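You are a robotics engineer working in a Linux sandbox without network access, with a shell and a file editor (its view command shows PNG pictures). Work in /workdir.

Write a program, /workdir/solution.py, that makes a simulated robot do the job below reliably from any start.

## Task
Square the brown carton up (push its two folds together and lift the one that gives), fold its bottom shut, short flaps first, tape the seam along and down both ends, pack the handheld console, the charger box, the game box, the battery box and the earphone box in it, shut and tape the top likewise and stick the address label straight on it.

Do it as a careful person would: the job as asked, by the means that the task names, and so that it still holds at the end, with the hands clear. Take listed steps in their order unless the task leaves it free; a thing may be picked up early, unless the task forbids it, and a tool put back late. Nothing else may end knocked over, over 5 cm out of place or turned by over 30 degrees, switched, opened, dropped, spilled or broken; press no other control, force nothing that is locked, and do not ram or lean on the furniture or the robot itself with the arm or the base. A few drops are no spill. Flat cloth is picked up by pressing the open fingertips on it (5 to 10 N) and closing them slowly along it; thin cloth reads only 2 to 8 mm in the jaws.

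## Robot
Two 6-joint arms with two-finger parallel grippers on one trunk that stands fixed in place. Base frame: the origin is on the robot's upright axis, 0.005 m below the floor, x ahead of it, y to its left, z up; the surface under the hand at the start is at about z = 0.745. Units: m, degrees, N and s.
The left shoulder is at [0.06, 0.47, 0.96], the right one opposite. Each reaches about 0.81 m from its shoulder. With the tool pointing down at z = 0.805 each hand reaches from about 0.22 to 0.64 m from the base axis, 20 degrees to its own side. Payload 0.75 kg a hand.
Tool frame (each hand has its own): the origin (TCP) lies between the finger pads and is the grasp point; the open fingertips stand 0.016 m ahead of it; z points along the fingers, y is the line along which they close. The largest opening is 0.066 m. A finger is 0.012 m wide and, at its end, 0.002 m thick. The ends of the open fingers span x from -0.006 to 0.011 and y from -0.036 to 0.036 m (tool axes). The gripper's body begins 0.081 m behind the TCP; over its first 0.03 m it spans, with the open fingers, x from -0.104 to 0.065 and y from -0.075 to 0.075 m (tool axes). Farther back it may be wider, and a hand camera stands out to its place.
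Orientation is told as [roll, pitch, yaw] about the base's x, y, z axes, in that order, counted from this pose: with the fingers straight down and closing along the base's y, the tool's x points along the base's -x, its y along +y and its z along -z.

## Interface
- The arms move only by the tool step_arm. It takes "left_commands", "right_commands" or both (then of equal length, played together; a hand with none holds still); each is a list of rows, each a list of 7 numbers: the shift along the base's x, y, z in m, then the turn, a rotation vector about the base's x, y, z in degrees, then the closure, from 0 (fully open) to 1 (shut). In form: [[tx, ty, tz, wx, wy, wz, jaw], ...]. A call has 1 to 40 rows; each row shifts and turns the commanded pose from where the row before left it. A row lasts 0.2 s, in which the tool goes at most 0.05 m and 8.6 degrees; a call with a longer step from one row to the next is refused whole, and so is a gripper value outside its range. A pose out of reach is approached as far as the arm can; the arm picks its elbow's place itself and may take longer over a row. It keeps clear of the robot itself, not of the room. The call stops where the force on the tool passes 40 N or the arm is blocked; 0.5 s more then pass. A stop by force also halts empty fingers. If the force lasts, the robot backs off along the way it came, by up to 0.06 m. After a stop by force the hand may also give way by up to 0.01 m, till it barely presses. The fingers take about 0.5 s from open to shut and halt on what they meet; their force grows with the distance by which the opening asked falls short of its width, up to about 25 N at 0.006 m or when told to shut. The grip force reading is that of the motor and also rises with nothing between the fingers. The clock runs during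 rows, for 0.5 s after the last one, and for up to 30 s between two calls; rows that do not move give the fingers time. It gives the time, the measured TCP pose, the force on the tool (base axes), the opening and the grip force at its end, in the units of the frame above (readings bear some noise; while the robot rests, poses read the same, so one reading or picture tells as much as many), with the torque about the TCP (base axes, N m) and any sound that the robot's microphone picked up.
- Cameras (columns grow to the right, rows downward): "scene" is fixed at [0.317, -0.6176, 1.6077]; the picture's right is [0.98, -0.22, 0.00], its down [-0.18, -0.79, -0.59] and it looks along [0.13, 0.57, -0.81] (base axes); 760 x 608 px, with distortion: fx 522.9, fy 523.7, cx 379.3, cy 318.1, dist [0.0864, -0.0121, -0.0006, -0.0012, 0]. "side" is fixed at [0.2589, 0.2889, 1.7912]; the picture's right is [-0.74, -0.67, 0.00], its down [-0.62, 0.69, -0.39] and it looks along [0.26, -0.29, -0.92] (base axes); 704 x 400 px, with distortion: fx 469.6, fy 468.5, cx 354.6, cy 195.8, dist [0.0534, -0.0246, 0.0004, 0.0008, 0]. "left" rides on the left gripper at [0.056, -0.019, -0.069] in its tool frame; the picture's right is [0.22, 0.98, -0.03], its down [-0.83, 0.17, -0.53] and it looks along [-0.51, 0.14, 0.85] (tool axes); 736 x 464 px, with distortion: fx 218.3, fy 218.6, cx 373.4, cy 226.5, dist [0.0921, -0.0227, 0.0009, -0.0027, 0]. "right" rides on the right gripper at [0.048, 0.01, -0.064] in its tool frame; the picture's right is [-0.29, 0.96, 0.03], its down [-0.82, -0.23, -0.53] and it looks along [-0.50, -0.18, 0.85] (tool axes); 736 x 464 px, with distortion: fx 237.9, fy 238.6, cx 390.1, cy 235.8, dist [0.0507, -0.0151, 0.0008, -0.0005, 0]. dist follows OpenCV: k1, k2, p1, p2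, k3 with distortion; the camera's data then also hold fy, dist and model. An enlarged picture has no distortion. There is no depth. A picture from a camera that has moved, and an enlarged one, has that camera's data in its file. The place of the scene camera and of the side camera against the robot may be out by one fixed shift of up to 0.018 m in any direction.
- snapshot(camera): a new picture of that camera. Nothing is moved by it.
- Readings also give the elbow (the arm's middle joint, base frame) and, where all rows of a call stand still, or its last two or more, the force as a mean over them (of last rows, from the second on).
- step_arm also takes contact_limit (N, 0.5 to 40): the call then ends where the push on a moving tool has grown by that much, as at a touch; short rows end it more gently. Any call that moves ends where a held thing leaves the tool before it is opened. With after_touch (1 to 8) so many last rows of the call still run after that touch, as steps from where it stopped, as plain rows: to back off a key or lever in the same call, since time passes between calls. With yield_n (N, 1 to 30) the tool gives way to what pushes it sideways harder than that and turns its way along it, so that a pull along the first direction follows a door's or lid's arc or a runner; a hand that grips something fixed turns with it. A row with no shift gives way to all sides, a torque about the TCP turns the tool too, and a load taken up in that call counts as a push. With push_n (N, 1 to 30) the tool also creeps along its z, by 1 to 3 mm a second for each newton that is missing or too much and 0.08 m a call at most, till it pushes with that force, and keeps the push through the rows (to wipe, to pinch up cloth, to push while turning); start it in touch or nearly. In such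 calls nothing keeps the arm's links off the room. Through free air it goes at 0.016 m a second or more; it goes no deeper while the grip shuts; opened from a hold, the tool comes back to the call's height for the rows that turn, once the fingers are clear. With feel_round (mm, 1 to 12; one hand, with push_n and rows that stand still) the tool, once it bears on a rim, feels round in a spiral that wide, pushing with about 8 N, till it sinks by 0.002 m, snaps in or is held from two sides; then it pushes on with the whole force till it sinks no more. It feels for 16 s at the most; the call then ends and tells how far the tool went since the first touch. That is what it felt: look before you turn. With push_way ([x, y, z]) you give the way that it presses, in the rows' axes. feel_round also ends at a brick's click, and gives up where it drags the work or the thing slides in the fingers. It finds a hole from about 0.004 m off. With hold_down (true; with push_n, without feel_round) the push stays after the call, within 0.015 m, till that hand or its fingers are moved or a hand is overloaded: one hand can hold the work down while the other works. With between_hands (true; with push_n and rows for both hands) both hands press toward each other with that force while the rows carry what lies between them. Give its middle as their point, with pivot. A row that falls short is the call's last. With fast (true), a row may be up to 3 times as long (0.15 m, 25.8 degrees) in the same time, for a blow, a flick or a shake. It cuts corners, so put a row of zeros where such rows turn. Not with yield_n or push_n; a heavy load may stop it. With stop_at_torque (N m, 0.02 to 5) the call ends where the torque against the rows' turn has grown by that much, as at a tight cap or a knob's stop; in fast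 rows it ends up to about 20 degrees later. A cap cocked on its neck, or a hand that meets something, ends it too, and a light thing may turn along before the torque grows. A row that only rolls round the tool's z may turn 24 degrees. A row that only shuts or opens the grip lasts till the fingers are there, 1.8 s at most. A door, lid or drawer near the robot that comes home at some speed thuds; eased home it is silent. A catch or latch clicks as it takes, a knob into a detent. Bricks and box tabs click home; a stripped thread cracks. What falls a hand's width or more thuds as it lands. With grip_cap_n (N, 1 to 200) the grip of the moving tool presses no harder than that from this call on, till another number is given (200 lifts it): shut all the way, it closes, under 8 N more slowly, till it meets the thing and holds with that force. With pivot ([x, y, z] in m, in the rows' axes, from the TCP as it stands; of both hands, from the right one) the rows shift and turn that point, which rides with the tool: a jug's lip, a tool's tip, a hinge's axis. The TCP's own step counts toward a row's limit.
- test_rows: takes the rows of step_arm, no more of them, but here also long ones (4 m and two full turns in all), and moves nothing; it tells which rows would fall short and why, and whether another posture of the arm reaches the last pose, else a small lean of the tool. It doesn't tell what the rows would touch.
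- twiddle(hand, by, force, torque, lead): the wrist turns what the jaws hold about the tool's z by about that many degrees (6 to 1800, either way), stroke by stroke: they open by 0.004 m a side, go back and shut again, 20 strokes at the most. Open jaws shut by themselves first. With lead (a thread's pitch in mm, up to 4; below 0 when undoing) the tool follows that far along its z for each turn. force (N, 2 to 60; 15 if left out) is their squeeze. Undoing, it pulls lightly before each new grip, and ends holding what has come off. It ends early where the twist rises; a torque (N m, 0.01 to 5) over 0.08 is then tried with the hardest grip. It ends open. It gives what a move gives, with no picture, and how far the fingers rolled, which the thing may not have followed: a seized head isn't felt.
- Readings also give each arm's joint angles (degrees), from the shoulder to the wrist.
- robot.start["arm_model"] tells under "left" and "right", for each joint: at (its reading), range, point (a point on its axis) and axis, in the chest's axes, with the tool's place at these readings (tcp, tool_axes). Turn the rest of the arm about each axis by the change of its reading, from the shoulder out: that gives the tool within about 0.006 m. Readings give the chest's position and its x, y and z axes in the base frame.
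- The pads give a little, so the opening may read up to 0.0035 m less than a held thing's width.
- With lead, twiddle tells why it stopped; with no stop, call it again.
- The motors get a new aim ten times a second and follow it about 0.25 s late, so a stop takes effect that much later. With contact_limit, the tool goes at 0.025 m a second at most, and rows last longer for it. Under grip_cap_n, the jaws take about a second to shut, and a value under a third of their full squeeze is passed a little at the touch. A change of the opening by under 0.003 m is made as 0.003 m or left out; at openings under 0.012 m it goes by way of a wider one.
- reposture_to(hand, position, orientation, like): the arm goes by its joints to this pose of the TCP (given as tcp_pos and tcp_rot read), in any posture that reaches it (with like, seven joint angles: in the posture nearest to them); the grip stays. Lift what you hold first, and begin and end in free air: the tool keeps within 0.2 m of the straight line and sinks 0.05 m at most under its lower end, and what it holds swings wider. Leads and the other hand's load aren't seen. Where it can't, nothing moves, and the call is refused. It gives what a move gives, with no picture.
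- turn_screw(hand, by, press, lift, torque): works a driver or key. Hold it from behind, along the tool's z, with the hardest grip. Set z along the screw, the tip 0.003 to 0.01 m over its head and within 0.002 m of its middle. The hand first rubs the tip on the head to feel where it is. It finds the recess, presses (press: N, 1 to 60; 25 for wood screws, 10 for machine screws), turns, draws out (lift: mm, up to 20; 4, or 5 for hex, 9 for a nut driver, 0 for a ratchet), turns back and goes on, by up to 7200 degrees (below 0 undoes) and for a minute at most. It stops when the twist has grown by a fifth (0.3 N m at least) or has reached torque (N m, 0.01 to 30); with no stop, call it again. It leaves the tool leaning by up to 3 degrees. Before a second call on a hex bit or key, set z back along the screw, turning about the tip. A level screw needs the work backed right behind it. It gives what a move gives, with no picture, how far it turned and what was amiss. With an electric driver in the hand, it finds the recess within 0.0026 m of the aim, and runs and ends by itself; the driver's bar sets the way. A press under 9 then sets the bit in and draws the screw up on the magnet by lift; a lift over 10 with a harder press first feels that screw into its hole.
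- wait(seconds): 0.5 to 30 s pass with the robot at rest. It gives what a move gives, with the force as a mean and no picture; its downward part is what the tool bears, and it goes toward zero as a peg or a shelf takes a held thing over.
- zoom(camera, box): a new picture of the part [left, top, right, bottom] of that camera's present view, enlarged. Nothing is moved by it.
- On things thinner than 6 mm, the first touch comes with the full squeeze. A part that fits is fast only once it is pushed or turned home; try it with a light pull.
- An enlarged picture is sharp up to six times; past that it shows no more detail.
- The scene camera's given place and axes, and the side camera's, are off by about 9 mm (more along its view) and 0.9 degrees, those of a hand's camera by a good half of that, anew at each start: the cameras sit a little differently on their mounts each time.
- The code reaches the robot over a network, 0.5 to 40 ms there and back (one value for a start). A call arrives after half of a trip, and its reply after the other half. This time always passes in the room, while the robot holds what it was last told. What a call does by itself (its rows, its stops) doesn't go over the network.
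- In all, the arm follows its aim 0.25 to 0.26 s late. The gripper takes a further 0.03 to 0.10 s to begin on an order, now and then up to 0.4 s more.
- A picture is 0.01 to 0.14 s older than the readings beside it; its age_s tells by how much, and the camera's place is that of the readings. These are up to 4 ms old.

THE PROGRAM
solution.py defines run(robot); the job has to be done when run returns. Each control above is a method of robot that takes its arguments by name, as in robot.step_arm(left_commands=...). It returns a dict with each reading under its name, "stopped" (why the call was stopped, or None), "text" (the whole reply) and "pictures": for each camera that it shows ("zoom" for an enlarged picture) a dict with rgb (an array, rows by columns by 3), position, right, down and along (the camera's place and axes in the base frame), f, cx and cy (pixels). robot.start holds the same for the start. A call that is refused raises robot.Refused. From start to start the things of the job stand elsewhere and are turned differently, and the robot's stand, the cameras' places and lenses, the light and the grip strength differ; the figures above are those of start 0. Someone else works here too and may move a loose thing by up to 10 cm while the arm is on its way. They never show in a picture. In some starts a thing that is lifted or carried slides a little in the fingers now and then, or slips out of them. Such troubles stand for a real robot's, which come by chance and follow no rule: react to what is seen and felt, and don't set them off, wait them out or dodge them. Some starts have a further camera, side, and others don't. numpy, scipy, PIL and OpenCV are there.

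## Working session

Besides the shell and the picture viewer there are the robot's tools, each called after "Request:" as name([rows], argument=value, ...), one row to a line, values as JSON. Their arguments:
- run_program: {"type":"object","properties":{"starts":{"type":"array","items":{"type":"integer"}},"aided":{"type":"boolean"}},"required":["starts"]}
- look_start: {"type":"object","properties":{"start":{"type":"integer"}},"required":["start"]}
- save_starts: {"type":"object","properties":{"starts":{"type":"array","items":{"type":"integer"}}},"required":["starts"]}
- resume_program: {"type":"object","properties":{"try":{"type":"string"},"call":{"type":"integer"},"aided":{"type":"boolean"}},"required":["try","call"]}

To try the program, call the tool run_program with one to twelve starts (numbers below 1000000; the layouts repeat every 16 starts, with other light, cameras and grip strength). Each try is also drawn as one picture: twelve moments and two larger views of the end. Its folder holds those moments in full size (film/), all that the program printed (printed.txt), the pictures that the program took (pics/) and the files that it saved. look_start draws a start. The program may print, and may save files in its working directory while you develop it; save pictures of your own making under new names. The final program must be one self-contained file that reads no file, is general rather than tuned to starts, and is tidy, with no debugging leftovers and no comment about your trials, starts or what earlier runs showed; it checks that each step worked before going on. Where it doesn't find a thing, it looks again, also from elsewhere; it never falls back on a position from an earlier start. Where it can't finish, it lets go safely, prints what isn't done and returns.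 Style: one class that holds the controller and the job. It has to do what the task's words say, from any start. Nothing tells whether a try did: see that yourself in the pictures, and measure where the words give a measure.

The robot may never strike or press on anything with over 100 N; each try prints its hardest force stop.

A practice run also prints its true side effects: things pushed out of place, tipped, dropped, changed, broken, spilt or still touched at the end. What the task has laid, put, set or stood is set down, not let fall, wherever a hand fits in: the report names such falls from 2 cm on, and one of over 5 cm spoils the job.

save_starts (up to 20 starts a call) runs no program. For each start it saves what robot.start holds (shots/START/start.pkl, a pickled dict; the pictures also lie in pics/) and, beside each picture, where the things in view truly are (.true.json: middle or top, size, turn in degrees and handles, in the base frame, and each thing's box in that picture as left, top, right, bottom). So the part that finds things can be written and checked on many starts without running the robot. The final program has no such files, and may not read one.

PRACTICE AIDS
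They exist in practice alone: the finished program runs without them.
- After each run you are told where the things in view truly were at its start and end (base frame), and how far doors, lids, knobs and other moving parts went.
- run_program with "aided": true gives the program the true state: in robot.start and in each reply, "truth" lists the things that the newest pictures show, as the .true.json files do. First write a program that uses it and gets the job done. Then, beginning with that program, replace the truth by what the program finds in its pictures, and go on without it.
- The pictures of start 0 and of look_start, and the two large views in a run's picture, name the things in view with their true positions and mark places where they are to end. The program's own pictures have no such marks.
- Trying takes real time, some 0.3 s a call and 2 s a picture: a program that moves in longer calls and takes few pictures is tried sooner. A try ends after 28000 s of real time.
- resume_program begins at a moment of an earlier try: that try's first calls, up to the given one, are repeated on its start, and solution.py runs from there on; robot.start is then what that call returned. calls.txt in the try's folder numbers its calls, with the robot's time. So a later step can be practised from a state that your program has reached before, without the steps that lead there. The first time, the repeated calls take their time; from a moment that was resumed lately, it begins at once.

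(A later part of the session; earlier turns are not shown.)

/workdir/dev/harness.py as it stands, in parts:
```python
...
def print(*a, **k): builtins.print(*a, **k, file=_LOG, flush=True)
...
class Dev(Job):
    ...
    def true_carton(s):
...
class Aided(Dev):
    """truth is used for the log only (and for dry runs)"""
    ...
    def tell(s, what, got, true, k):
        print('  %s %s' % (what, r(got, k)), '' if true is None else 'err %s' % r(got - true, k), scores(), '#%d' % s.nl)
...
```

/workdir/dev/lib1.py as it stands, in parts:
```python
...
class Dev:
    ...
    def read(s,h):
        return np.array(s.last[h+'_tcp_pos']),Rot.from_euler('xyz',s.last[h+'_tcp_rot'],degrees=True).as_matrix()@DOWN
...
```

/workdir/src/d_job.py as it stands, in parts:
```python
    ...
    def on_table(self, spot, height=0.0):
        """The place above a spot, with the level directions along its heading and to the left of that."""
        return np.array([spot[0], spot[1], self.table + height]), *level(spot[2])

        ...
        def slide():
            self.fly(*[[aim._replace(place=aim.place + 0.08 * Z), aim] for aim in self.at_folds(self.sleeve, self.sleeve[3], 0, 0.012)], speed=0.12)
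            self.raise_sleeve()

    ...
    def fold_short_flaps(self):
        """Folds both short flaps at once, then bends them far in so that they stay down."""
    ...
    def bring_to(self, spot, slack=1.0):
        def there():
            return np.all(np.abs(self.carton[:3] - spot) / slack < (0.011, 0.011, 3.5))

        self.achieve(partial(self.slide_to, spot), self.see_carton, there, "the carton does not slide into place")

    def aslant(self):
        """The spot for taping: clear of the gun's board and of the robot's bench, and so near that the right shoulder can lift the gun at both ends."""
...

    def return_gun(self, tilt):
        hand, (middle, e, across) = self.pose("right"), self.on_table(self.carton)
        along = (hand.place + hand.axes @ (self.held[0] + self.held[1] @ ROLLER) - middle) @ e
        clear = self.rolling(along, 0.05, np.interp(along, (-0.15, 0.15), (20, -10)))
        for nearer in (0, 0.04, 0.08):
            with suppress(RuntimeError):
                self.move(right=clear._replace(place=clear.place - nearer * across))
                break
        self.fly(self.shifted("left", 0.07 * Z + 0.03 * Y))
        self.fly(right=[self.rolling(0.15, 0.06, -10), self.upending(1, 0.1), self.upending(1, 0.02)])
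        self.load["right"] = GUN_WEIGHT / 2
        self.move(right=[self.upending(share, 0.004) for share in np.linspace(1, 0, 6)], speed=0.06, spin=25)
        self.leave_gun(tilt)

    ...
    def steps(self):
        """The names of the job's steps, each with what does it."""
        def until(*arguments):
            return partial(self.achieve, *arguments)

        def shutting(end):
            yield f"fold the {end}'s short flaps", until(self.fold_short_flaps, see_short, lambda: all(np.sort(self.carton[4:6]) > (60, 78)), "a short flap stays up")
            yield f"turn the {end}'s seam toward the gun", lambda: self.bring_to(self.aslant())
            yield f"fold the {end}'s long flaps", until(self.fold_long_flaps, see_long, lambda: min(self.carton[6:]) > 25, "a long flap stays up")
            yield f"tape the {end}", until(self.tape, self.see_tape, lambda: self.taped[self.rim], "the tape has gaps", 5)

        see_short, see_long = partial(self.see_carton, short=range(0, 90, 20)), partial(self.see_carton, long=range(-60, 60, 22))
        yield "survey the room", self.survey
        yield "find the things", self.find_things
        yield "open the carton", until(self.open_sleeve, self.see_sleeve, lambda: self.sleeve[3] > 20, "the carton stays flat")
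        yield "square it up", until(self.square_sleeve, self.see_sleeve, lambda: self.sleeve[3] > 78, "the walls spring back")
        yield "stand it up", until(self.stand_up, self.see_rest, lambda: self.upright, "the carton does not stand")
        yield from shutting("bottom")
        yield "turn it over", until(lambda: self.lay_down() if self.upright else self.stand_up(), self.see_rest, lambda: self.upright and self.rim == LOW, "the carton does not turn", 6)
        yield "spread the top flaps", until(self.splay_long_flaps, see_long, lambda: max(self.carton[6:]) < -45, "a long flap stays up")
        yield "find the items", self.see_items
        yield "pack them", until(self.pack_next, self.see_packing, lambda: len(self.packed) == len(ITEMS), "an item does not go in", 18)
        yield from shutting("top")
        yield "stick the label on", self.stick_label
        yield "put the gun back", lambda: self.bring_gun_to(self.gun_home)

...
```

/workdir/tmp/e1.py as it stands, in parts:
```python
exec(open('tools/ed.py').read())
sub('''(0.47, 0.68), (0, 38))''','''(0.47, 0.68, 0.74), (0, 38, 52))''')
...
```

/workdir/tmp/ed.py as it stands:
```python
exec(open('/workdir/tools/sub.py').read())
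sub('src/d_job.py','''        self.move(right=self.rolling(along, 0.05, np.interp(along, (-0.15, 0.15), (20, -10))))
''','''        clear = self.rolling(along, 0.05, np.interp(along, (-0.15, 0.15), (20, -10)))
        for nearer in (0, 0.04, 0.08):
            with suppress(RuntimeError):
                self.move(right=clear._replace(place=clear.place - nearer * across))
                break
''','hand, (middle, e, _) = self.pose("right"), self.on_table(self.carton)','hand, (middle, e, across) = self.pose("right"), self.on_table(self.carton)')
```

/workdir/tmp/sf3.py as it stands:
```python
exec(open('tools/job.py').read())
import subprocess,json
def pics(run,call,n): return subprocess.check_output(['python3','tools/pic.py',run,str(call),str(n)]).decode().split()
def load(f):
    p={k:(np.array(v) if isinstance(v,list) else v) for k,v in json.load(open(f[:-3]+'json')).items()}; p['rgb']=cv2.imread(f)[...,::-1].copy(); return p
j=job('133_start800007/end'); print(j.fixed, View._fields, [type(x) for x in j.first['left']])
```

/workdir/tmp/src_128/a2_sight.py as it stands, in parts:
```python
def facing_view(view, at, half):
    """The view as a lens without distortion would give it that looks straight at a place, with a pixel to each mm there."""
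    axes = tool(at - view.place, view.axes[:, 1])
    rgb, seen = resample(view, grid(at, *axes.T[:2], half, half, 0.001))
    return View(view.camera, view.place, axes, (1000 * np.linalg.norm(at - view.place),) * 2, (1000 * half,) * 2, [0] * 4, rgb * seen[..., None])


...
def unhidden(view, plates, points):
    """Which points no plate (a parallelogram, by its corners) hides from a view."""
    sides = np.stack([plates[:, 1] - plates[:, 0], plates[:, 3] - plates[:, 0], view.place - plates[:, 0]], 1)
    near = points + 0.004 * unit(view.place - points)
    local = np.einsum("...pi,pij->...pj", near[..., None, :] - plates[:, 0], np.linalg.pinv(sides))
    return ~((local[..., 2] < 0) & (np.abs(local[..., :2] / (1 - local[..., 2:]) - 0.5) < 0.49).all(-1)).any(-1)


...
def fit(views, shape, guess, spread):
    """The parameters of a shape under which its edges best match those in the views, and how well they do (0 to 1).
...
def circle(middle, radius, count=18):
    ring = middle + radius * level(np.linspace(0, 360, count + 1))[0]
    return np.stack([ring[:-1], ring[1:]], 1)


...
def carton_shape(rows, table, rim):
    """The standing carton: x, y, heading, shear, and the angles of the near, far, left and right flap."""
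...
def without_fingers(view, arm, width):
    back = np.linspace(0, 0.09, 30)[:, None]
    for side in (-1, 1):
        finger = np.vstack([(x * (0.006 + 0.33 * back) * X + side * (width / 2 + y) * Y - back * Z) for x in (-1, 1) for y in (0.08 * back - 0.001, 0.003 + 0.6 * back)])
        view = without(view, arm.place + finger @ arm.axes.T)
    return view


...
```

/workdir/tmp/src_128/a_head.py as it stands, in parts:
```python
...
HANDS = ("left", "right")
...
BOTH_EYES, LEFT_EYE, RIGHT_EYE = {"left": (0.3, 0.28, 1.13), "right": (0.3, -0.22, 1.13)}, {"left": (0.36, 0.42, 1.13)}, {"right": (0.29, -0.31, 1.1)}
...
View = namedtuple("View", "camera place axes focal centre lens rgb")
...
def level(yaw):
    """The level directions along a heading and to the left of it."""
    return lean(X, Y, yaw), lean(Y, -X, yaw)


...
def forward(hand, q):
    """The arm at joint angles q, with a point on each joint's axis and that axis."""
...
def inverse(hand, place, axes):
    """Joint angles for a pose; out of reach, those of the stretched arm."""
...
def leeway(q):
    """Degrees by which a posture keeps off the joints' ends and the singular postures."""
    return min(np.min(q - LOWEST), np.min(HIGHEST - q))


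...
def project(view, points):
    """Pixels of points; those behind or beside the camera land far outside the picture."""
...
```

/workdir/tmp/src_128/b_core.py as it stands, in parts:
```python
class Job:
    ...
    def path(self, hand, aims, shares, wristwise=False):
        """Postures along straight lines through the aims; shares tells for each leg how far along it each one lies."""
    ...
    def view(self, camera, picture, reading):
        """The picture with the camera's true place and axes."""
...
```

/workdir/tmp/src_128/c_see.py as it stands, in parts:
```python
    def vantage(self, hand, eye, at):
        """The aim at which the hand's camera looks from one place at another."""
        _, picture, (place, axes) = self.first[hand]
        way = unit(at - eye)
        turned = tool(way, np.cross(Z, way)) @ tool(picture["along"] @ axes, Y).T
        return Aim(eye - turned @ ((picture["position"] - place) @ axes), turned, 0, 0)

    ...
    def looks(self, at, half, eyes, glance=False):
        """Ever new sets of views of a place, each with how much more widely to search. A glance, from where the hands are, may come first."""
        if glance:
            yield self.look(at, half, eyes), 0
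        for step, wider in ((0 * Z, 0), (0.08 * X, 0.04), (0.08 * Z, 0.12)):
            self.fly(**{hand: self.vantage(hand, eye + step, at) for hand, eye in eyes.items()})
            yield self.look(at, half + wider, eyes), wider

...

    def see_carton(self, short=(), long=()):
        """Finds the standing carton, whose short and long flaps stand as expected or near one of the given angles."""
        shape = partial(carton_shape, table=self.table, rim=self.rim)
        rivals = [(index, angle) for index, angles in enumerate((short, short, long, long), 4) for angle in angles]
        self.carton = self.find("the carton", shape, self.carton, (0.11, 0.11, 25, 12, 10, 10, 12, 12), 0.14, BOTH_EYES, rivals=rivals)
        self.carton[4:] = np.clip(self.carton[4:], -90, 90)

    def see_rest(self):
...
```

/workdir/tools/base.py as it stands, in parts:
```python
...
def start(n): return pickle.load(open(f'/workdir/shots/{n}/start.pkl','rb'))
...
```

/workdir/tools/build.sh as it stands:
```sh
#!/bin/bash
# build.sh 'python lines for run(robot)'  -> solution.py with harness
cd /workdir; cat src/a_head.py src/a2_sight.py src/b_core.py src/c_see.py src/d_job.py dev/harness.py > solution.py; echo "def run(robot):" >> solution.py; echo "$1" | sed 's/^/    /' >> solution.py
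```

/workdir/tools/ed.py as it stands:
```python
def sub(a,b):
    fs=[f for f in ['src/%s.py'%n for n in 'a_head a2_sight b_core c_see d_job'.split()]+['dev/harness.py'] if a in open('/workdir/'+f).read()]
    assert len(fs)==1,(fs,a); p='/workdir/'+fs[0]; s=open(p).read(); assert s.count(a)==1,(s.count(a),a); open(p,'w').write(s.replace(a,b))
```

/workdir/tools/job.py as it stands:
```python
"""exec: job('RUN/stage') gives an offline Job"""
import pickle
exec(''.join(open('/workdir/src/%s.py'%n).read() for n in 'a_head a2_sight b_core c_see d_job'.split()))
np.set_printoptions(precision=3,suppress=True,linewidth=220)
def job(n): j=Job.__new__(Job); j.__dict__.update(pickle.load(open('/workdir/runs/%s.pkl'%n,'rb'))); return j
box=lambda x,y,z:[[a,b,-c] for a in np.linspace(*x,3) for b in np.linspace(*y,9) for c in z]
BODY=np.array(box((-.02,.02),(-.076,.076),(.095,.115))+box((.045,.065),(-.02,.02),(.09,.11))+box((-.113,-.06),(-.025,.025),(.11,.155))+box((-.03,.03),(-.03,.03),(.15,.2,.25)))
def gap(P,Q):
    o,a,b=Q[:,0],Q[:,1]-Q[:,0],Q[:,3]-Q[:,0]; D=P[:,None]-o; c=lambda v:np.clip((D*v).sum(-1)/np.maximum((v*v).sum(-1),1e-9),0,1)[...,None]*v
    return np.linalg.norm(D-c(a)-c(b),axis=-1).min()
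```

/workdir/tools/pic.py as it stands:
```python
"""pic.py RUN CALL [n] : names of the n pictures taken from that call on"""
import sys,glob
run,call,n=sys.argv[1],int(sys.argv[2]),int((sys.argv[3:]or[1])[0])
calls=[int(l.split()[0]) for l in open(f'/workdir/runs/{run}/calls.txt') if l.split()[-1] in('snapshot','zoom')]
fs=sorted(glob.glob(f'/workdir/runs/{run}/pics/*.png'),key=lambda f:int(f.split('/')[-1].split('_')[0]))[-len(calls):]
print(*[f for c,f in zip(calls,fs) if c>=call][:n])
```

```bash
cd /workdir && cat >> tmp/sf3.py <<'E'
AX=lambda p: Rotation.from_matrix(np.column_stack([p['right'],p['down'],p['along']])).as_matrix()
def views_of(j,run,call):
    out=[]
    for cam,f in zip(['left','right']+j.fixed,pics(run,call,2+len(j.fixed))):
        p=load(f)
        if cam in HANDS:
            _,p0,(pl,ax)=j.first[cam]; R=AX(p)@AX(p0).T; rd=(p['position']+R@(pl-p0['position']),R@ax)
            out.append(without_fingers(j.view(cam,p,rd),forward(cam,inverse(cam,*rd)+j.offset[cam]),0.066))
        else: out.append(j.view(cam,p,None))
    return out
if __name__=='__main__':
  for st,calls in (('800007',(119,131,143,155)),('640003',(126,138,150))):
    j=job('133_start%s/end'%st); j.carton[3:]=0
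    for i,c in enumerate(calls):
        V=views_of(j,'129_start'+st,c); j.looks=lambda *a,**k: [(V,0)]
        if i: j.carton[3:6]=0,84,84
        j.see_carton(short=range(0,90,20) if i else ()); print(st,c,j.carton)
E
python3 tmp/sf3.py
```

```text
['scene', 'side'] ('camera', 'place', 'axes', 'focal', 'centre', 'lens', 'rgb') [<class 'str'>, <class 'dict'>, <class 'tuple'>]
800007 119 [  0.427   0.055 -90.311  -2.134  -5.129  -5.635  -2.338   1.653]
800007 131 [  0.43    0.054 -89.564  -1.042  82.205   5.184  -1.608  -1.309]
800007 143 [  0.429   0.053 -89.675  -1.146  84.012   5.167  -1.237  -1.419]
800007 155 [  0.43    0.053 -89.521  -1.381  83.479   5.717  -0.801  -1.963]
640003 126 [  0.425   0.06  -90.018  -1.947  -3.5    -0.404  -0.42    0.039]
640003 138 [  0.427   0.06  -89.139  -2.127  83.606  83.777  -1.373   1.655]
640003 150 [  0.426   0.06  -89.113  -2.254  83.88   84.028  -1.346   3.252]
```

```bash
cd /workdir && nproc; sed -n 80,108p src/a2_sight.py; cat > tmp/sf4.py <<'E'
exec(open('tools/job.py').read())
import glob,sys
from multiprocessing import Pool
cv2.setNumThreads(1)
def loadv(f):
    d=pickle.load(open(f,'rb')); return d,[View(*v)._replace(rgb=cv2.imdecode(v[6],1)) for v in d['views']]
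def free(rows,table,rim):
    l,p=carton_shape(rows,table,rim); return np.delete(l,[17,19,21,23],1),p
def one(a):
    kind,V,table,rim,c=a; out=[]
    for sh in (carton_shape,free):
        shape=partial(sh,table=table,rim=rim); sp=np.array([.011,.011,2.5,1.2,10,10,12,12])
        base,s0=fit(V,shape,c,sp)
        for i in (4,5):
            o=base.copy(); o[i]=0 if c[i]>40 else 84
            s1=fit(V,shape,o,sp)[1]; out.append((s1-s0)*(1 if c[i]>40 else -1))
    return kind,out
def job_of(a):
    kind,f,st=a; d,V=loadv(f); j=job(f.split('/')[1]+'/'+st); return one((kind,V,j.table,j.rim,j.carton))
import os
if __name__=='__main__':
    T=[]
    for r in sorted(glob.glob('runs/1[0-3]*')):
        for kind,stage,nxt in (('up','stand','short1'),('down','short1','slide1')):
            f=sorted(glob.glob(r+'/look_*_%s.pkl'%stage))
            if f and os.path.exists(r+'/%s.pkl'%nxt): T.append((kind,f[-1],nxt))
    R=Pool(os.cpu_count()).map(job_of,T)
    for k in ('up','down'):
        A=np.array([o for kk,o in R if kk==k]); print(k,len(A)); print(np.percentile(A,[0,5,50,95,100],axis=0).T)
E
OMP_NUM_THREADS=1 OPENBLAS_NUM_THREADS=1 timeout 570 python3 tmp/sf4.py
```

```text
2
def swept(start, end, by):
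    """The plates that segments sweep."""
    return np.stack(np.broadcast_arrays(start, end, end + by, start + by), -2)


def block(low, high):
    """The top and the sides of an upright block."""
    ring = np.array([[low[0], low[1], low[2]], [high[0], low[1], low[2]], [high[0], high[1], low[2]], [low[0], high[1], low[2]]], float)
    rise = (high[2] - low[2]) * Z
    return np.vstack([[ring + rise], swept(ring, np.roll(ring, -1, 0), rise)])


def circle(middle, radius, count=18):
    ring = middle + radius * level(np.linspace(0, 360, count + 1))[0]
    return np.stack([ring[:-1], ring[1:]], 1)


def sleeve_shape(rows, rim):
    """The carton as it lies on one wall: x, y, heading, the angle of the side walls, and the table's height."""
    rise = 0.152 * lean(X, Z, np.maximum(rows[:, 3], 2))[:, None] + 0.002 * Z
    start = 0.111 * np.outer([-1, 1, 1, -1], X) + rise * np.array([[0], [0], [1], [1]]) + np.outer([3, 3, 3, 7], Z) / 1000
    end = np.roll(start, -1, 1)
    inset = 0.004 * unit(end - start)
    walls = placed(rows, swept(start - DEEP / 2 * Y, end - DEEP / 2 * Y, DEEP * Y), rows[:, 4])
    plates = placed(rows, swept(start + inset - 0.126 * Y, end - inset - 0.126 * Y, (rim + 0.077) * Y), rows[:, 4])
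    slots = np.stack([plates[:, 3, ::3], plates[:, 3, ::3] * 0.7 + plates[:, 3, ::-3] * 0.3], 2)
    return np.hstack([edges_of(plates), edges_of(walls)[:, 8::2], slots, slots]), plates


up 61
[[-0.005  0.001  0.01   0.017  0.027]
 [-0.006  0.002  0.011  0.024  0.031]
 [-0.006 -0.003  0.007  0.016  0.026]
 [-0.005 -0.002  0.007  0.018  0.021]]
down 56
[[-0.037 -0.032 -0.021 -0.011 -0.005]
 [-0.043 -0.031 -0.021 -0.009 -0.005]
 [-0.038 -0.029 -0.019 -0.01   0.003]
 [-0.03  -0.027 -0.015 -0.005 -0.002]]
```

```bash
cd /workdir && cmp solution.py tmp/solution_128.py
cat > tmp/sf5.py <<'E'
exec(open('tools/job.py').read())
import glob,sys,os
from multiprocessing import Pool
cv2.setNumThreads(1)
def loadv(f):
    d=pickle.load(open(f,'rb')); return d,[View(*v)._replace(rgb=cv2.imdecode(v[6],1)) for v in d['views']]
def edge(rows,table,rim,i):
    l,p=carton_shape(rows,table,rim); return l[:,[4*i+2]],p
def one(V,table,rim,c,idx,angles):
    return [[(lambda f:(f[0][i],f[1]))(fit(V,partial(edge,table=table,rim=rim,i=i),np.r_[c[:i],a,c[i+1:]],np.r_[.001,.001,.5,.5,[11]*4])) for a in angles] for i in idx]
def job_of(a):
    kind,f,st=a; d,V=loadv(f); j=job(f.split('/')[1]+'/'+st); return kind,f,j.carton,one(V,j.table,j.rim,j.carton,(4,5),range(0,90,20))
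if __name__=='__main__':
    l,p=carton_shape(np.zeros((1,8)),0,.1); print(l[0,[18,22,26,30]].reshape(4,6))
    T=[]
    for r in sorted(glob.glob('runs/1[0-3]*')):
        for kind,stage,nxt in (('up','stand','short1'),('down','short1','slide1'),('top','short2','slide3')):
            f=sorted(glob.glob(r+'/look_*_%s.pkl'%stage))
            if f and os.path.exists(r+'/%s.pkl'%nxt): T.append((kind,f[-1],nxt))
    R=Pool(2).map(job_of,T); pickle.dump(R,open('tmp/sf5.pkl','wb'))
    for k in ('up','down','top'):
        A=np.array([r[3] for r in R if r[0]==k])[...,1].reshape(-1,5); print(k,len(A),'winner',np.bincount(A.argmax(1),minlength=5)); print(np.percentile(np.c_[A,A[:,0]-A[:,4]],[0,5,50,95,100],axis=0).T)
E
OMP_NUM_THREADS=1 OPENBLAS_NUM_THREADS=1 timeout 570 python3 tmp/sf5.py
```

```text
[[-0.113  0.074  0.172 -0.113 -0.074  0.172]
 [ 0.113 -0.074  0.172  0.113  0.074  0.172]
 [ 0.109  0.079  0.175 -0.109  0.079  0.175]
 [-0.109 -0.079  0.175  0.109 -0.079  0.175]]
up 122 winner [121   0   0   0   1]
[[ 0.107  0.216  0.316  0.442  0.469]
 [-0.009  0.008  0.055  0.122  0.179]
 [-0.021 -0.     0.06   0.12   0.182]
 [ 0.042  0.05   0.083  0.165  0.188]
 [-0.003  0.03   0.059  0.158  0.201]
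 [-0.051  0.094  0.252  0.362  0.419]]
down 112 winner [  0   0   0   0 112]
[[ 0.025  0.053  0.141  0.302  0.373]
 [-0.032  0.031  0.132  0.268  0.341]
 [-0.022  0.002  0.068  0.175  0.206]
 [-0.001  0.016  0.085  0.203  0.26 ]
 [ 0.172  0.324  0.507  0.659  0.796]
 [-0.622 -0.535 -0.355 -0.156 -0.028]]
top 96 winner [ 0  0  0 11 85]
[[ 0.005  0.019  0.099  0.192  0.312]
 [ 0.019  0.029  0.148  0.248  0.325]
 [-0.047  0.052  0.128  0.245  0.311]
 [-0.015  0.01   0.12   0.504  0.603]
 [ 0.059  0.173  0.491  0.623  0.65 ]
 [-0.619 -0.548 -0.391 -0.096  0.024]]
```

```bash
cd /workdir
cat > tmp/sf6.py <<'E'
__n=__name__; __name__='x'; exec(open('tmp/sf3.py').read()); __name__=__n
import glob,sys,os
from multiprocessing import Pool
cv2.setNumThreads(1)
def loadv(f):
    d=pickle.load(open(f,'rb')); return d,[View(*v)._replace(rgb=cv2.imdecode(v[6],1)) for v in d['views']]
def stressed(rows,table,rim,k):
    l,p=carton_shape(rows,table,rim); return np.hstack([l,l[:,[18,22]*k]]),p
KS=(0,3,6)
def one(V,table,rim,c):
    out=[]; ang=[]
    for k in KS:
        shape=partial(stressed,table=table,rim=rim,k=k); sp=np.array([.011,.011,2.5,1.2,10,10,12,12])
        base,s0=fit(V,shape,c,sp); o2=[]
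        for i in (4,5):
            o=base.copy(); o[i]=0 if c[i]>40 else 84
            s1=fit(V,shape,o,sp)[1]; o2.append((s1-s0)*(1 if c[i]>40 else -1))
        out.append(o2); ang.append(base-c)
    return np.array(out),np.array(ang)
def job_of(a):
    kind,f,st=a
    if kind=='hard':
        j=job('133_start%s/end'%f); V=views_of(j,'129_start'+f,st)
    else: d,V=loadv(f); j=job(f.split('/')[1]+'/'+st)
    return (kind,*one(V,j.table,j.rim,j.carton))
if __name__=='__main__':
    T=[('hard','800007',c) for c in (131,143,155)]+[('hard','640003',c) for c in (138,150)]
    for r in sorted(glob.glob('runs/1[0-3]*')):
        for kind,stage,nxt in (('up','stand','short1'),('down','short1','slide1')):
            f=sorted(glob.glob(r+'/look_*_%s.pkl'%stage))
            if f and os.path.exists(r+'/%s.pkl'%nxt): T.append((kind,f[-1],nxt))
    R=Pool(2).map(job_of,T); pickle.dump(R,open('tmp/sf6.pkl','wb'))
    for n,k in enumerate(KS):
        for kind in ('up','down'):
            A=np.array([r[1][n] for r in R if r[0]==kind]); print(k,kind,np.percentile(A,[0,2,5,50,95,98,100]))
        print(k,'hard',np.array([r[1][n] for r in R if r[0]=='hard']).ravel())
        print(k,'shift',np.abs(np.array([r[2][n] for r in R if r[0]=='down'])).max(0))
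E
OMP_NUM_THREADS=1 OPENBLAS_NUM_THREADS=1 timeout 570 python3 tmp/sf6.py
```

```text
['scene', 'side'] ('camera', 'place', 'axes', 'focal', 'centre', 'lens', 'rgb') [<class 'str'>, <class 'dict'>, <class 'tuple'>]
0 up [-0.006 -0.002  0.001  0.01   0.023  0.026  0.031]
0 down [-0.043 -0.035 -0.032 -0.021 -0.009 -0.007 -0.005]
0 hard [-0.021  0.005 -0.026  0.005 -0.02   0.011 -0.013 -0.013 -0.016 -0.015]
0 shift [ 0.001  0.002  0.775  1.2    7.064 10.     6.082  3.683]
3 up [-0.019  0.011  0.014  0.032  0.048  0.049  0.066]
3 down [-0.07  -0.064 -0.061 -0.038 -0.011 -0.001  0.005]
3 hard [-0.043  0.019 -0.06   0.007 -0.056  0.016 -0.014 -0.019 -0.019 -0.017]
3 shift [ 0.001  0.002  1.124  1.2    2.971 10.     2.13   4.431]
6 up [-0.006  0.008  0.019  0.043  0.064  0.071  0.073]
6 down [-0.093 -0.075 -0.068 -0.038 -0.009 -0.001  0.026]
6 hard [-0.061  0.028 -0.055  0.026 -0.054  0.02  -0.049 -0.015 -0.046 -0.026]
6 shift [0.001 0.002 0.887 1.2   2.641 3.659 2.731 4.125]
```

```bash
cd /workdir && cat > tmp/sf7.py <<'E'
__name__='x'; exec(open('tmp/sf3.py').read())
j=job('133_start800007/end'); V=views_of(j,'129_start800007',131); c=np.array([0.43,0.054,-89.564,-1.042,82.205,84,-1.608,-1.309]); ims=[]
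def edge(rows,i):
    l,p=carton_shape(rows,j.table,j.rim); return l[:,[4*i+2]],p
for v in V:
    w=facing_view(v,j.on_table(c,j.rim)[0],.19); im=cv2.resize(w.rgb,(480,480))[...,::-1].copy(); k=480/len(w.rgb)
    for a,col in ((5,(0,0,255)),(84,(0,255,0))):
        c[5]=a; l,p=edge(c[None],5); P=np.linspace(*l[0,0],9); sh=unhidden(w,p[0],P)
        for q,s in zip(project(w,P),sh): cv2.circle(im,tuple((q*k).astype(int).tolist()),3 if s else 1,col,1)
        print(v.camera,a,sh.sum(),fit([v],partial(edge,i=5),c,np.r_[.001,.001,.5,.5,[3]*4])[1].round(2))
    ims.append(im)
for a in (0,84): c[5]=a; print(fit(V,partial(edge,i=5),c,np.r_[.001,.001,.5,.5,[11]*4]))
cv2.imwrite('tmp/m2.png',np.vstack([np.hstack(ims[:2]),np.hstack(ims[2:])]))
E
python3 tmp/sf7.py
```

```text
['scene', 'side'] ('camera', 'place', 'axes', 'focal', 'centre', 'lens', 'rgb') [<class 'str'>, <class 'dict'>, <class 'tuple'>]
left 5 9 0.39
left 84 8 0.64
right 5 9 0.66
right 84 8 0.32
scene 5 9 0.11
scene 84 7 0.09
side 5 9 -0.02
side 84 8 0.68
(array([  0.431,   0.053, -90.064,  -1.542,  93.205,   5.789,   9.392,  -6.689]), np.float64(0.24056640528984724))
(array([  0.429,   0.055, -89.36 ,  -1.073,  89.059,  82.35 , -11.435,   9.691]), np.float64(0.38961841309511763))
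```

View /workdir/tmp/m2.png

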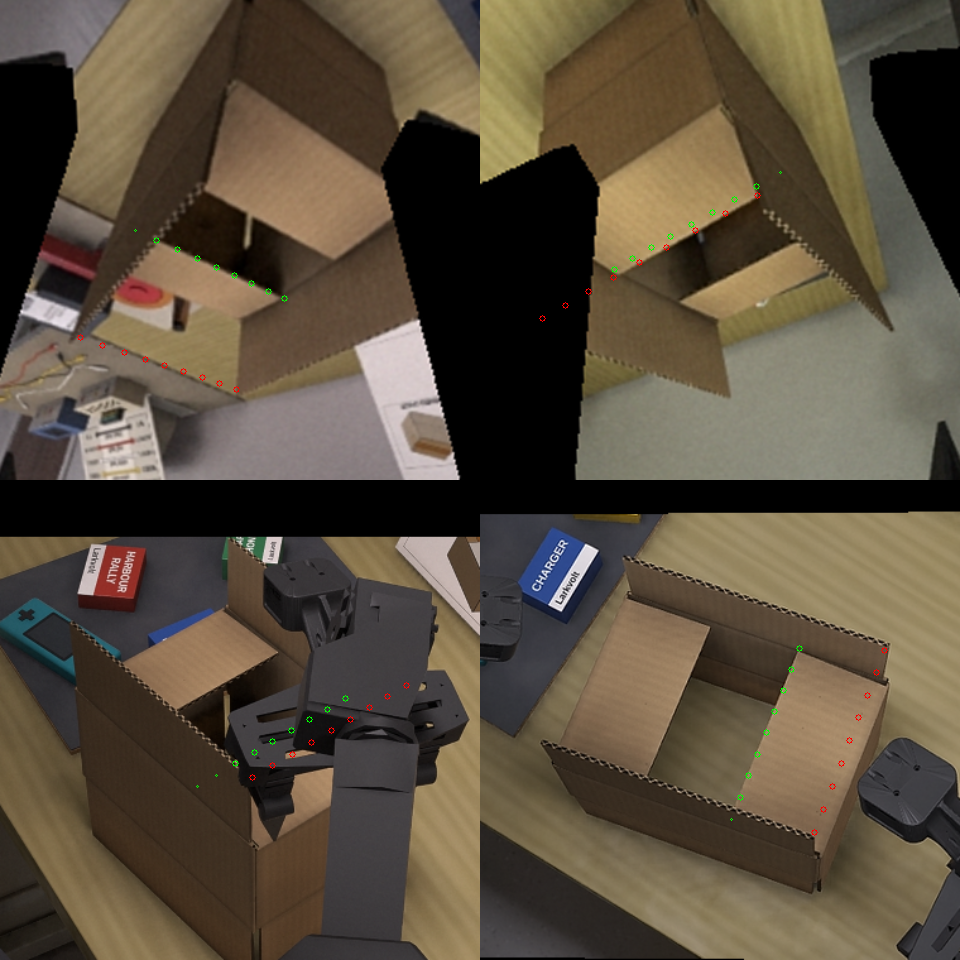

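```bash
cd /workdir && cat tools/ed.py; grep -n "EYE" src/a_head.py; cat > tmp/e9.py <<'E'
exec(open('tools/ed.py').read())
sub('''    def see_carton(self, short=(), long=()):''','''    def see_carton(self, short=(), long=(), eyes=BOTH_EYES):''')
sub('''0.14, BOTH_EYES, rivals=rivals)
        self.carton[4:] = np.clip(self.carton[4:], -90, 90)
''','''0.14, eyes, rivals=rivals)
        self.carton[4:] = np.clip(self.carton[4:], -90, 90)

    def see_short_flaps(self):
        """Finds the carton and its short flaps. Seen aslant, a folded one may pass for upright, so that is checked from higher up."""
        for rise in (0, 0.08):
            self.see_carton(short=range(0, 90, 20), eyes={hand: eye + rise * Z for hand, eye in BOTH_EYES.items()})
            if min(self.carton[4:6]) > 60:
                return
''')
sub('''until(self.fold_short_flaps, see_short, lambda''','''until(self.fold_short_flaps, self.see_short_flaps, lambda''')
sub('''        see_short, see_long = partial(self.see_carton, short=range(0, 90, 20)), partial(self.see_carton, long=range(-60, 60, 22))''','''        see_long = partial(self.see_carton, long=range(-60, 60, 22))''')
sub('''    def return_gun(self, tilt):
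''','''    def return_gun(self, tilt):
        """Lays the gun back, a little farther from the label feeder: it may have turned in the grip, which brings the fingers lower."""
        self.gun[:3] += 0.005 * level(self.gun[2])[1]
''')
E
python3 tmp/e9.py; grep -n "^def level" -A5 src/a_head.py; diff -r src tmp/src_128 | grep -c '^[<>]'
python3 - <<'E'
exec(open('/workdir/tools/job.py').read())
import glob,os
w=[]
for f in sorted(glob.glob('/workdir/runs/1[0-3]*/slide1.pkl')):
    j=job(f[14:-4]); at=j.on_table(j.carton,.12)[0]
    w.append([leeway(inverse(h,*j.vantage(h,e+d,at)[:2])) for d in (0*Z,.08*Z,.08*Z+.08*X,.16*Z) for h,e in BOTH_EYES.items()])
print(np.min(w,0)); print([f[14:-11] for f in sorted(glob.glob('/workdir/runs/1[23]*/short1.pkl')) if job(f[14:-4]).fixed==['scene']])
E
```

```text
def sub(a,b):
    fs=[f for f in ['src/%s.py'%n for n in 'a_head a2_sight b_core c_see d_job'.split()]+['dev/harness.py'] if a in open('/workdir/'+f).read()]
    assert len(fs)==1,(fs,a); p='/workdir/'+fs[0]; s=open(p).read(); assert s.count(a)==1,(s.count(a),a); open(p,'w').write(s.replace(a,b))
65:BOTH_EYES, LEFT_EYE, RIGHT_EYE = {"left": (0.3, 0.28, 1.13), "right": (0.3, -0.22, 1.13)}, {"left": (0.36, 0.42, 1.13)}, {"right": (0.29, -0.31, 1.1)}
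107:def level(yaw):
108-    """The level directions along a heading and to the left of it."""
109-    return lean(X, Y, yaw), lean(Y, -X, yaw)
110-
111-
112-def facing(way, tilt, roll=0):
23
[ 31.698  34.602   9.867  11.214  -1.013  -6.348 -16.066 -22.113]
[]
```

```bash
cd /workdir && python3 - <<'E'
import glob,os
a=[d for d in sorted(glob.glob('runs/1[0-3]*')) if glob.glob(d+'/pics/*_scene.png')]
print(len(a),[d[5:] for d in a if not glob.glob(d+'/pics/*_side.png') and len(glob.glob(d+'/pics/*.png'))>60])
s=glob.glob('shots/*'); print(len(s),[d for d in s if not glob.glob(d+'/**/*side*',recursive=True)][:20])
E
grep "== short1" runs/133_start800007/log.txt runs/133_start640003/log.txt
cat > tmp/hi.txt <<'E'
s=Aided(robot,'133_startNNN/short1'); s.stage='short1'
HI={h: e+0.08*Z for h,e in BOTH_EYES.items()}
for eyes in (BOTH_EYES,HI):
    s.carton[4:6]=84; s.see_carton(short=range(0,90,20),eyes=eyes)
s.fold_short_flaps()
for eyes in (BOTH_EYES,HI):
    s.carton[4:6]=5; s.see_carton(short=range(0,90,20),eyes=eyes)
s.see_short_flaps(); s.bring_to(s.aslant())
E
tools/build.sh "$(sed s/NNN/800007/ tmp/hi.txt)"
```

```text
92 []
68 []
runs/133_start800007/log.txt:== short1 call 122 t 174 cpu 28
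runs/133_start640003/log.txt:== short1 call 129 t 186 cpu 29
```

```bash
cd /workdir && grep -n "fixed\b" src/*.py | cut -c1-190; for f in runs/*/solution.py; do sed -n '/^def run(robot)/,$p' $f | grep -q "side\|fixed" && echo -n "${f:5:-12} "; done; echo; ls shots/$(ls shots | head -1) shots/$(ls shots | head -1)/*/ | head -20; python3 - <<'E'
import glob,pickle,collections
print(collections.Counter(tuple(sorted(pickle.load(open(f,'rb'))['pictures'])) for f in glob.glob('shots/*/start.pkl')))
print(collections.Counter(bool(glob.glob(d+'/pics/*_side.png')) for d in glob.glob('runs/*') if glob.glob(d+'/pics/000*')))
E
```

```text
src/b_core.py:11:        self.fixed = [camera for camera in self.first if camera not in HANDS]
src/b_core.py:13:        self.mount = {camera: np.zeros(6) for camera in (*HANDS, *self.fixed)}  # true minus given seat (mm, degrees)
src/b_core.py:187:        """A picture with the pose read beside it; a fixed camera's may be enlarged round a place."""
src/c_see.py:17:        for camera in self.fixed:
src/c_see.py:42:        """Views of a place from some hands and from the fixed cameras."""
src/c_see.py:43:        return [self.eye_view(hand) for hand in hands] + [self.view(*self.shoot(camera, at, half)) for camera in self.fixed]
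src/c_see.py:163:            fixed = self.look(at + 0.05 * Y, 0.27 + 0.1 * sweep, [])
src/c_see.py:166:                    spots = patches(views + fixed, hue, at, (0.33, 0.4 + 0.04 * sweep), 3)
src/c_see.py:167:                    item, score = max(self.item_fits(views + fixed, name, spots, stowed), key=lambda found: found[1])
002_start0 003_start9 004_start8 004_start9 005_start9 013_start8 014_start8 015_start8 016_start8 017_start8 018_start8 021_start9 022_start9 024_start9 025_start9 026_start9 029_start9 030_start9 031_start9 032_start3 032_start8 032_start9 033_start9 034_start9 035_start9 036_start9 037_start9 038_start9 039_start9 040_start9 041_start9 050_start9 051_start9 052_start9 053_start9 054_start9 055_start9 070_start9 071_start9 085_start13 090_start17 092_start18 121_start320012 
shots/0:
pics
start.pkl

shots/0/pics/:
000_left.json
000_left.png
000_left.true.json
000_right.json
000_right.png
000_right.true.json
000_scene.json
000_scene.png
000_scene.true.json
000_side.json
000_side.png
000_side.true.json
Counter({('left', 'right', 'scene', 'side'): 68})
Counter({True: 88})
```

Request:
resume_program(try="133_start800007", call=122, aided=true)

```text
start 800007: the program ran to its end; ended at 252 s after 40 calls; force stops 0; side effects: none; picture: runs/134_start800007/film.png
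truly, at the start (base frame, m): brown carton middle [0.51, 0.07, 0.742], turned -101.0 degrees; handheld console middle [0.452, 0.36, 0.757], turned -81.0 degrees; brown carton inside top [0.466, 0.079, 0.818], turned -101.0 degrees; charger box middle [0.537, 0.267, 0.765], turned -8.0 degrees; game box middle [0.545, 0.402, 0.757], turned -137.0 degrees; battery box middle [0.629, 0.257, 0.758], turned 106.0 degrees; earphone box middle [0.669, 0.34, 0.761], turned 43.0 degrees; address label middle [0.345, -0.392, 0.823], turned -92.0 degrees; black job board middle [0.574, 0.337, 0.744], turned -101.0 degrees; brown carton back bottom flap middle [0.393, -0.059, 0.751], turned to 0.0 degrees (shut 90.0, open 0.0); brown carton right bottom flap middle [0.39, -0.094, 0.744], turned to -0.0 degrees (shut 90.0, open 0.0); brown carton left bottom flap middle [0.433, 0.122, 0.748], turned to 0.0 degrees (shut 90.0, open 0.0); brown carton back wall middle [0.48, -0.077, 0.751], turned to 178.0 degrees (shut 90.0, open 0.0); brown carton right wall middle [0.473, -0.111, 0.744], turned to 2.0 degrees (shut 90.0, open 0.0); brown carton front bottom flap middle [0.423, 0.088, 0.742], turned to 0.0 degrees (shut 90.0, open 0.0); brown carton left wall middle [0.517, 0.105, 0.748], turned to 2.0 degrees (shut 90.0, open 0.0)
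truly, at the end (base frame, m): brown carton middle [0.343, -0.112, 0.866], turned -38.0 degrees; handheld console middle [0.452, 0.36, 0.757], turned -81.0 degrees; brown carton inside top [0.39, -0.052, 0.911], turned -38.0 degrees; charger box middle [0.537, 0.267, 0.765], turned -8.0 degrees; game box middle [0.545, 0.402, 0.757], turned -137.0 degrees; battery box middle [0.629, 0.257, 0.758], turned 106.0 degrees; earphone box middle [0.669, 0.34, 0.761], turned 43.0 degrees; address label middle [0.345, -0.392, 0.823], turned -92.0 degrees; brown carton front bottom flap middle [0.342, -0.113, 0.955], turned to -1.5 degrees (shut 90.0, open 0.0); brown carton right bottom flap middle [0.452, -0.098, 0.917], turned to 84.5 degrees (shut 90.0, open 0.0); brown carton left bottom flap middle [0.334, -0.009, 0.917], turned to 84.6 degrees (shut 90.0, open 0.0); brown carton back bottom flap middle [0.443, 0.006, 0.955], turned to -1.4 degrees (shut 90.0, open 0.0); brown carton right wall middle [0.481, -0.123, 0.866], turned to 87.5 degrees (shut 90.0, open 0.0); brown carton left wall middle [0.305, 0.015, 0.866], turned to 87.5 degrees (shut 90.0, open 0.0); brown carton front top flap middle [0.343, -0.112, 0.777], turned to 1.0 degrees (shut 90.0, open 0.0); brown carton back wall middle [0.442, 0.005, 0.866], turned to 92.5 degrees (shut 90.0, open 0.0)
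truly, parts that move: brown carton back bottom flap turns from 90 (shut) to 0 (open) degrees: 0 at the start, -2.5 to 0.5 on the way, -1.4 at the end; brown carton right bottom flap turns from 90 (shut) to 0 (open) degrees: -0 at the start, -0 to 140.8 on the way, 84.5 at the end; brown carton left bottom flap turns from 90 (shut) to 0 (open) degrees: 0 at the start, 0 to 141 on the way, 84.6 at the end; brown carton back wall turns from 90 (shut) to 0 (open) degrees: 178 at the start, 45 to 178 on the way, 92.5 at the end; brown carton right wall turns from 90 (shut) to 0 (open) degrees: 2 at the start, 2 to 135 on the way, 87.5 at the end; brown carton front bottom flap turns from 90 (shut) to 0 (open) degrees: 0 at the start, -1.5 to 0.2 on the way, -1.5 at the end; brown carton left wall turns from 90 (shut) to 0 (open) degrees: 2 at the start, 2 to 89.6 on the way, 87.5 at the end; brown carton right top flap turns from 90 (shut) to 0 (open) degrees: -0 at the start, -0 to -0 on the way, -0 at the end
```

```bash
cd /workdir && cp tmp/solution_128.py solution.py; cat runs/134_start800007/log.txt | cut -c1-200; for r in 085_start13 090_start17 092_start18 121_start320012; do echo $r; sed -n '/^def run(robot)/,$p' runs/$r/solution.py | grep "side\|fixed" | cut -c1-160; done; sed -n 1,30p src/b_core.py
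```

```text
  carton [428, 56, -90, -2, -3, 2, -2, 3] err [7, -2, -1, 1, -3, 2, -1, 3] [0.2, 0.21, 0.2, 0.21, 0.2, 0.2, 0.22, 0.21, 0.21, 0.22, 0.21] #14
  carton [428, 56, -90, -2, -2, 0, -2, 0] err [7, -2, -1, 0, -2, 0, 0, 0] [0.21, 0.22, 0.21, 0.21, 0.21, 0.2, 0.23, 0.21, 0.22, 0.22, 0.22] #15
  carton [433, 55, -89, -1, 83, 86, -2, 0] err [8, -1, -1, 1, -1, 1, -1, 1] [0.27, 0.25, 0.27, 0.27, 0.27, 0.28, 0.28, 0.27, 0.27, 0.27, 0.28] #16
  carton [432, 55, -89, 0, 82, 30, -2, -2] err [8, -1, -1, 2, -3, -55, 0, 0] [0.24, 0.24, 0.23, 0.25, 0.24, 0.25, 0.26, 0.26, 0.26, 0.26, 0.26] #17
  carton [432, 55, -89, -1, 82, 84, -2, -1] err [8, -1, -1, 1, -2, 0, -1, 1] [0.27, 0.24, 0.25, 0.25, 0.26, 0.27, 0.27, 0.26, 0.27, 0.26, 0.27] #18
  carton [399, -55, -39, -2, 82, 85, 0, -1] err [6, -1, -1, 0, -2, 1, 1, 0] [0.22] #19
085_start13
                s.peek(s.pose('right').place, .22, s.fixed); s.shoot('left'); s.shoot('right')
090_start17
    for c in ('scene', 'side', 'left', 'right'): robot.snapshot(camera=c)
092_start18
    for c in ('scene', 'side', 'left', 'right'): robot.snapshot(camera=c)
121_start320012
        robot.snapshot(camera='side')

class Job:
    """The controller of both arms, their eyes, and the steps of the job."""

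    def __init__(self, robot):
        self.robot = robot
        self.now = robot.start
        self.sounds = []
        self.first = {camera: (camera, picture, self.reading(camera) if camera in HANDS else None)
                      for camera, picture in robot.start["pictures"].items()}
        self.fixed = [camera for camera in self.first if camera not in HANDS]
        self.offset = {hand: np.zeros(6) for hand in HANDS}  # true minus read joint angles
        self.mount = {camera: np.zeros(6) for camera in (*HANDS, *self.fixed)}  # true minus given seat (mm, degrees)
        self.jaw = {hand: 0.0 for hand in HANDS}
        self.load = {hand: 0.0 for hand in HANDS}
        self.squeeze = 200
        self.goal, self.command, self.push, self.way = {}, {}, {}, {}
        for hand in HANDS:
            self.take_over(hand)
        self.table, self.wall, self.boards = None, None, []
        self.items, self.packed, self.dragged, self.top_folds = {}, {}, [], 0
        self.carton, self.upright, self.rim, self.taped = None, False, TALL, {TALL: False, LOW: False}
        self.gun_home, self.held, self.label_miss = None, None, None
        # The middles of the parts of the table that are searched first.
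        self.sleeve, self.gun, self.label = np.array([[0.45, 0.12, -92, 2], [0.45, -0.27, 0, 0.78], [0.38, -0.39, 0, 0.825]])

    # ------------------------------------------------------------------ arms

    def call(self, control, **arguments):
        reply = getattr(self.robot, control)(**arguments)
```

```bash
cd /workdir && cat > tmp/e9.py <<'E'
exec(open('tools/ed.py').read())
sub('''    def see_carton(self, short=(), long=(), eyes=BOTH_EYES):''','''    def see_carton(self, short=(), long=()):''')
sub('''0.14, eyes, rivals=rivals)''','''0.14, BOTH_EYES, rivals=rivals)''')
sub('''        """Finds the carton and its short flaps. Seen aslant, a folded one may pass for upright, so that is checked from higher up."""
        for rise in (0, 0.08):
            self.see_carton(short=range(0, 90, 20), eyes={hand: eye + rise * Z for hand, eye in BOTH_EYES.items()})
            if min(self.carton[4:6]) > 60:
                return
''','''        """Finds the carton and its short flaps. From one place a folded flap may seem to stand, so then its free edge is sought from several."""
        def free_edge(index, rows):
            lines, plates = carton_shape(rows, self.table, self.rim)
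            return lines[:, [4 * index + 2]], plates

        angles = range(0, 90, 20)
        self.see_carton(short=angles)
        for index in 4 + np.flatnonzero(self.carton[4:6] < 78):
            views = [view for views, _ in self.looks(self.on_table(self.carton, 0.12)[0], 0.2, BOTH_EYES) for view in views]
            guesses = [np.r_[self.carton[:index], angle, self.carton[index + 1:]] for angle in angles]
            fits = [fit(views, partial(free_edge, index), guess, np.repeat([0.001, 0.5, 11, 11], 2)) for guess in guesses]
            self.carton[index] = max(fits, key=lambda fitted: fitted[1])[0][index]
''')
E
python3 tmp/e9.py
python3 - <<'E'
import pickle,numpy as np
R=pickle.load(open('/workdir/tmp/sf5.pkl','rb'))
o=[(int(r[2][4+i]),int(max(r[3][i],key=lambda x:x[1])[0])) for r in R if r[0]=='top' for i in (0,1)]
print([x for x in o if min(x)<80])
exec(open('/workdir/tools/job.py').read())
import glob
w=[]
for f in sorted(glob.glob('/workdir/runs/1[0-3]*/slide[13].pkl')):
    j=job(f[14:-4]); at=j.on_table(j.carton,.12)[0]
    w.append([leeway(inverse(h,*j.vantage(h,e+d,at)[:2])) for d in (0*Z,.08*X,.08*Z) for h,e in BOTH_EYES.items()])
print(np.min(w,0))
E
cat > tmp/hi.txt <<'E'
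s=Aided(robot,'133_startNNN/short1'); s.stage='short1'; s.fixed=['scene']
s.carton[4:6]=84; s.see_short_flaps(); s.tell('edge',s.carton,s.true_carton(),K8)
s.fold_short_flaps()
real=s.see_carton
def fooled(**k):
    real(**k); s.carton[4:6]=5
s.see_carton=fooled; s.see_short_flaps(); s.tell('edge',s.carton,s.true_carton(),K8); s.see_carton=real
s.bring_to(s.aslant())
E
tools/build.sh "$(sed s/NNN/800007/ tmp/hi.txt)"
```

```text
[(70, 69), (71, 69), (62, 62), (70, 69), (75, 75), (76, 75), (68, 67), (76, 75), (89, 63), (72, 72), (64, 64), (73, 72), (61, 60), (62, 60), (68, 67), (75, 74), (63, 63)]
[31.698 34.115 21.762 22.923  9.867 10.671]
```

Request:
resume_program(try="133_start800007", call=122, aided=true)

```text
start 800007: the program ran to its end; ended at 255 s after 70 calls; force stops 0; side effects: none; picture: runs/135_start800007/film.png
truly, at the start (base frame, m): brown carton middle [0.51, 0.07, 0.742], turned -101.0 degrees; handheld console middle [0.452, 0.36, 0.757], turned -81.0 degrees; brown carton inside top [0.466, 0.079, 0.818], turned -101.0 degrees; charger box middle [0.537, 0.267, 0.765], turned -8.0 degrees; game box middle [0.545, 0.402, 0.757], turned -137.0 degrees; battery box middle [0.629, 0.257, 0.758], turned 106.0 degrees; earphone box middle [0.669, 0.34, 0.761], turned 43.0 degrees; address label middle [0.345, -0.392, 0.823], turned -92.0 degrees; black job board middle [0.574, 0.337, 0.744], turned -101.0 degrees; brown carton back bottom flap middle [0.393, -0.059, 0.751], turned to 0.0 degrees (shut 90.0, open 0.0); brown carton right bottom flap middle [0.39, -0.094, 0.744], turned to -0.0 degrees (shut 90.0, open 0.0); brown carton left bottom flap middle [0.433, 0.122, 0.748], turned to 0.0 degrees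 (shut 90.0, open 0.0); brown carton back wall middle [0.48, -0.077, 0.751], turned to 178.0 degrees (shut 90.0, open 0.0); brown carton right wall middle [0.473, -0.111, 0.744], turned to 2.0 degrees (shut 90.0, open 0.0); brown carton front bottom flap middle [0.423, 0.088, 0.742], turned to 0.0 degrees (shut 90.0, open 0.0); brown carton left wall middle [0.517, 0.105, 0.748], turned to 2.0 degrees (shut 90.0, open 0.0)
truly, at the end (base frame, m): brown carton middle [0.343, -0.114, 0.866], turned -38.0 degrees; handheld console middle [0.452, 0.36, 0.757], turned -81.0 degrees; brown carton inside top [0.39, -0.053, 0.911], turned -38.0 degrees; charger box middle [0.537, 0.267, 0.765], turned -8.0 degrees; game box middle [0.545, 0.402, 0.757], turned -137.0 degrees; battery box middle [0.629, 0.257, 0.758], turned 106.0 degrees; earphone box middle [0.669, 0.34, 0.761], turned 43.0 degrees; address label middle [0.345, -0.392, 0.823], turned -92.0 degrees; brown carton front bottom flap middle [0.343, -0.114, 0.955], turned to -0.1 degrees (shut 90.0, open 0.0); brown carton right bottom flap middle [0.451, -0.1, 0.917], turned to 84.3 degrees (shut 90.0, open 0.0); brown carton left bottom flap middle [0.334, -0.01, 0.917], turned to 84.8 degrees (shut 90.0, open 0.0); brown carton back bottom flap middle [0.442, 0.005, 0.955], turned to -1.4 degrees (shut 90.0, open 0.0); brown carton right wall middle [0.481, -0.124, 0.866], turned to 88.0 degrees (shut 90.0, open 0.0); brown carton left wall middle [0.304, 0.014, 0.866], turned to 88.0 degrees (shut 90.0, open 0.0); brown carton front top flap middle [0.344, -0.113, 0.777], turned to 1.1 degrees (shut 90.0, open 0.0); brown carton back wall middle [0.442, 0.004, 0.866], turned to 92.0 degrees (shut 90.0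, open 0.0)
truly, parts that move: brown carton back bottom flap turns from 90 (shut) to 0 (open) degrees: 0 at the start, -1.4 to 0 on the way, -1.4 at the end; brown carton right bottom flap turns from 90 (shut) to 0 (open) degrees: -0 at the start, -0 to 140.5 on the way, 84.3 at the end; brown carton left bottom flap turns from 90 (shut) to 0 (open) degrees: 0 at the start, 0 to 141.2 on the way, 84.8 at the end; brown carton back wall turns from 90 (shut) to 0 (open) degrees: 178 at the start, 91.6 to 178 on the way, 92 at the end; brown carton right wall turns from 90 (shut) to 0 (open) degrees: 2 at the start, 2 to 88.4 on the way, 88 at the end; brown carton front bottom flap turns from 90 (shut) to 0 (open) degrees: 0 at the start, -0.1 to 0 on the way, -0.1 at the end; brown carton left wall turns from 90 (shut) to 0 (open) degrees: 2 at the start, 2 to 88.4 on the way, 88 at the end; brown carton left top flap turns from 90 (shut) to 0 (open) degrees: 0 at the start, 0 to 0 on the way, 0 at the end
```

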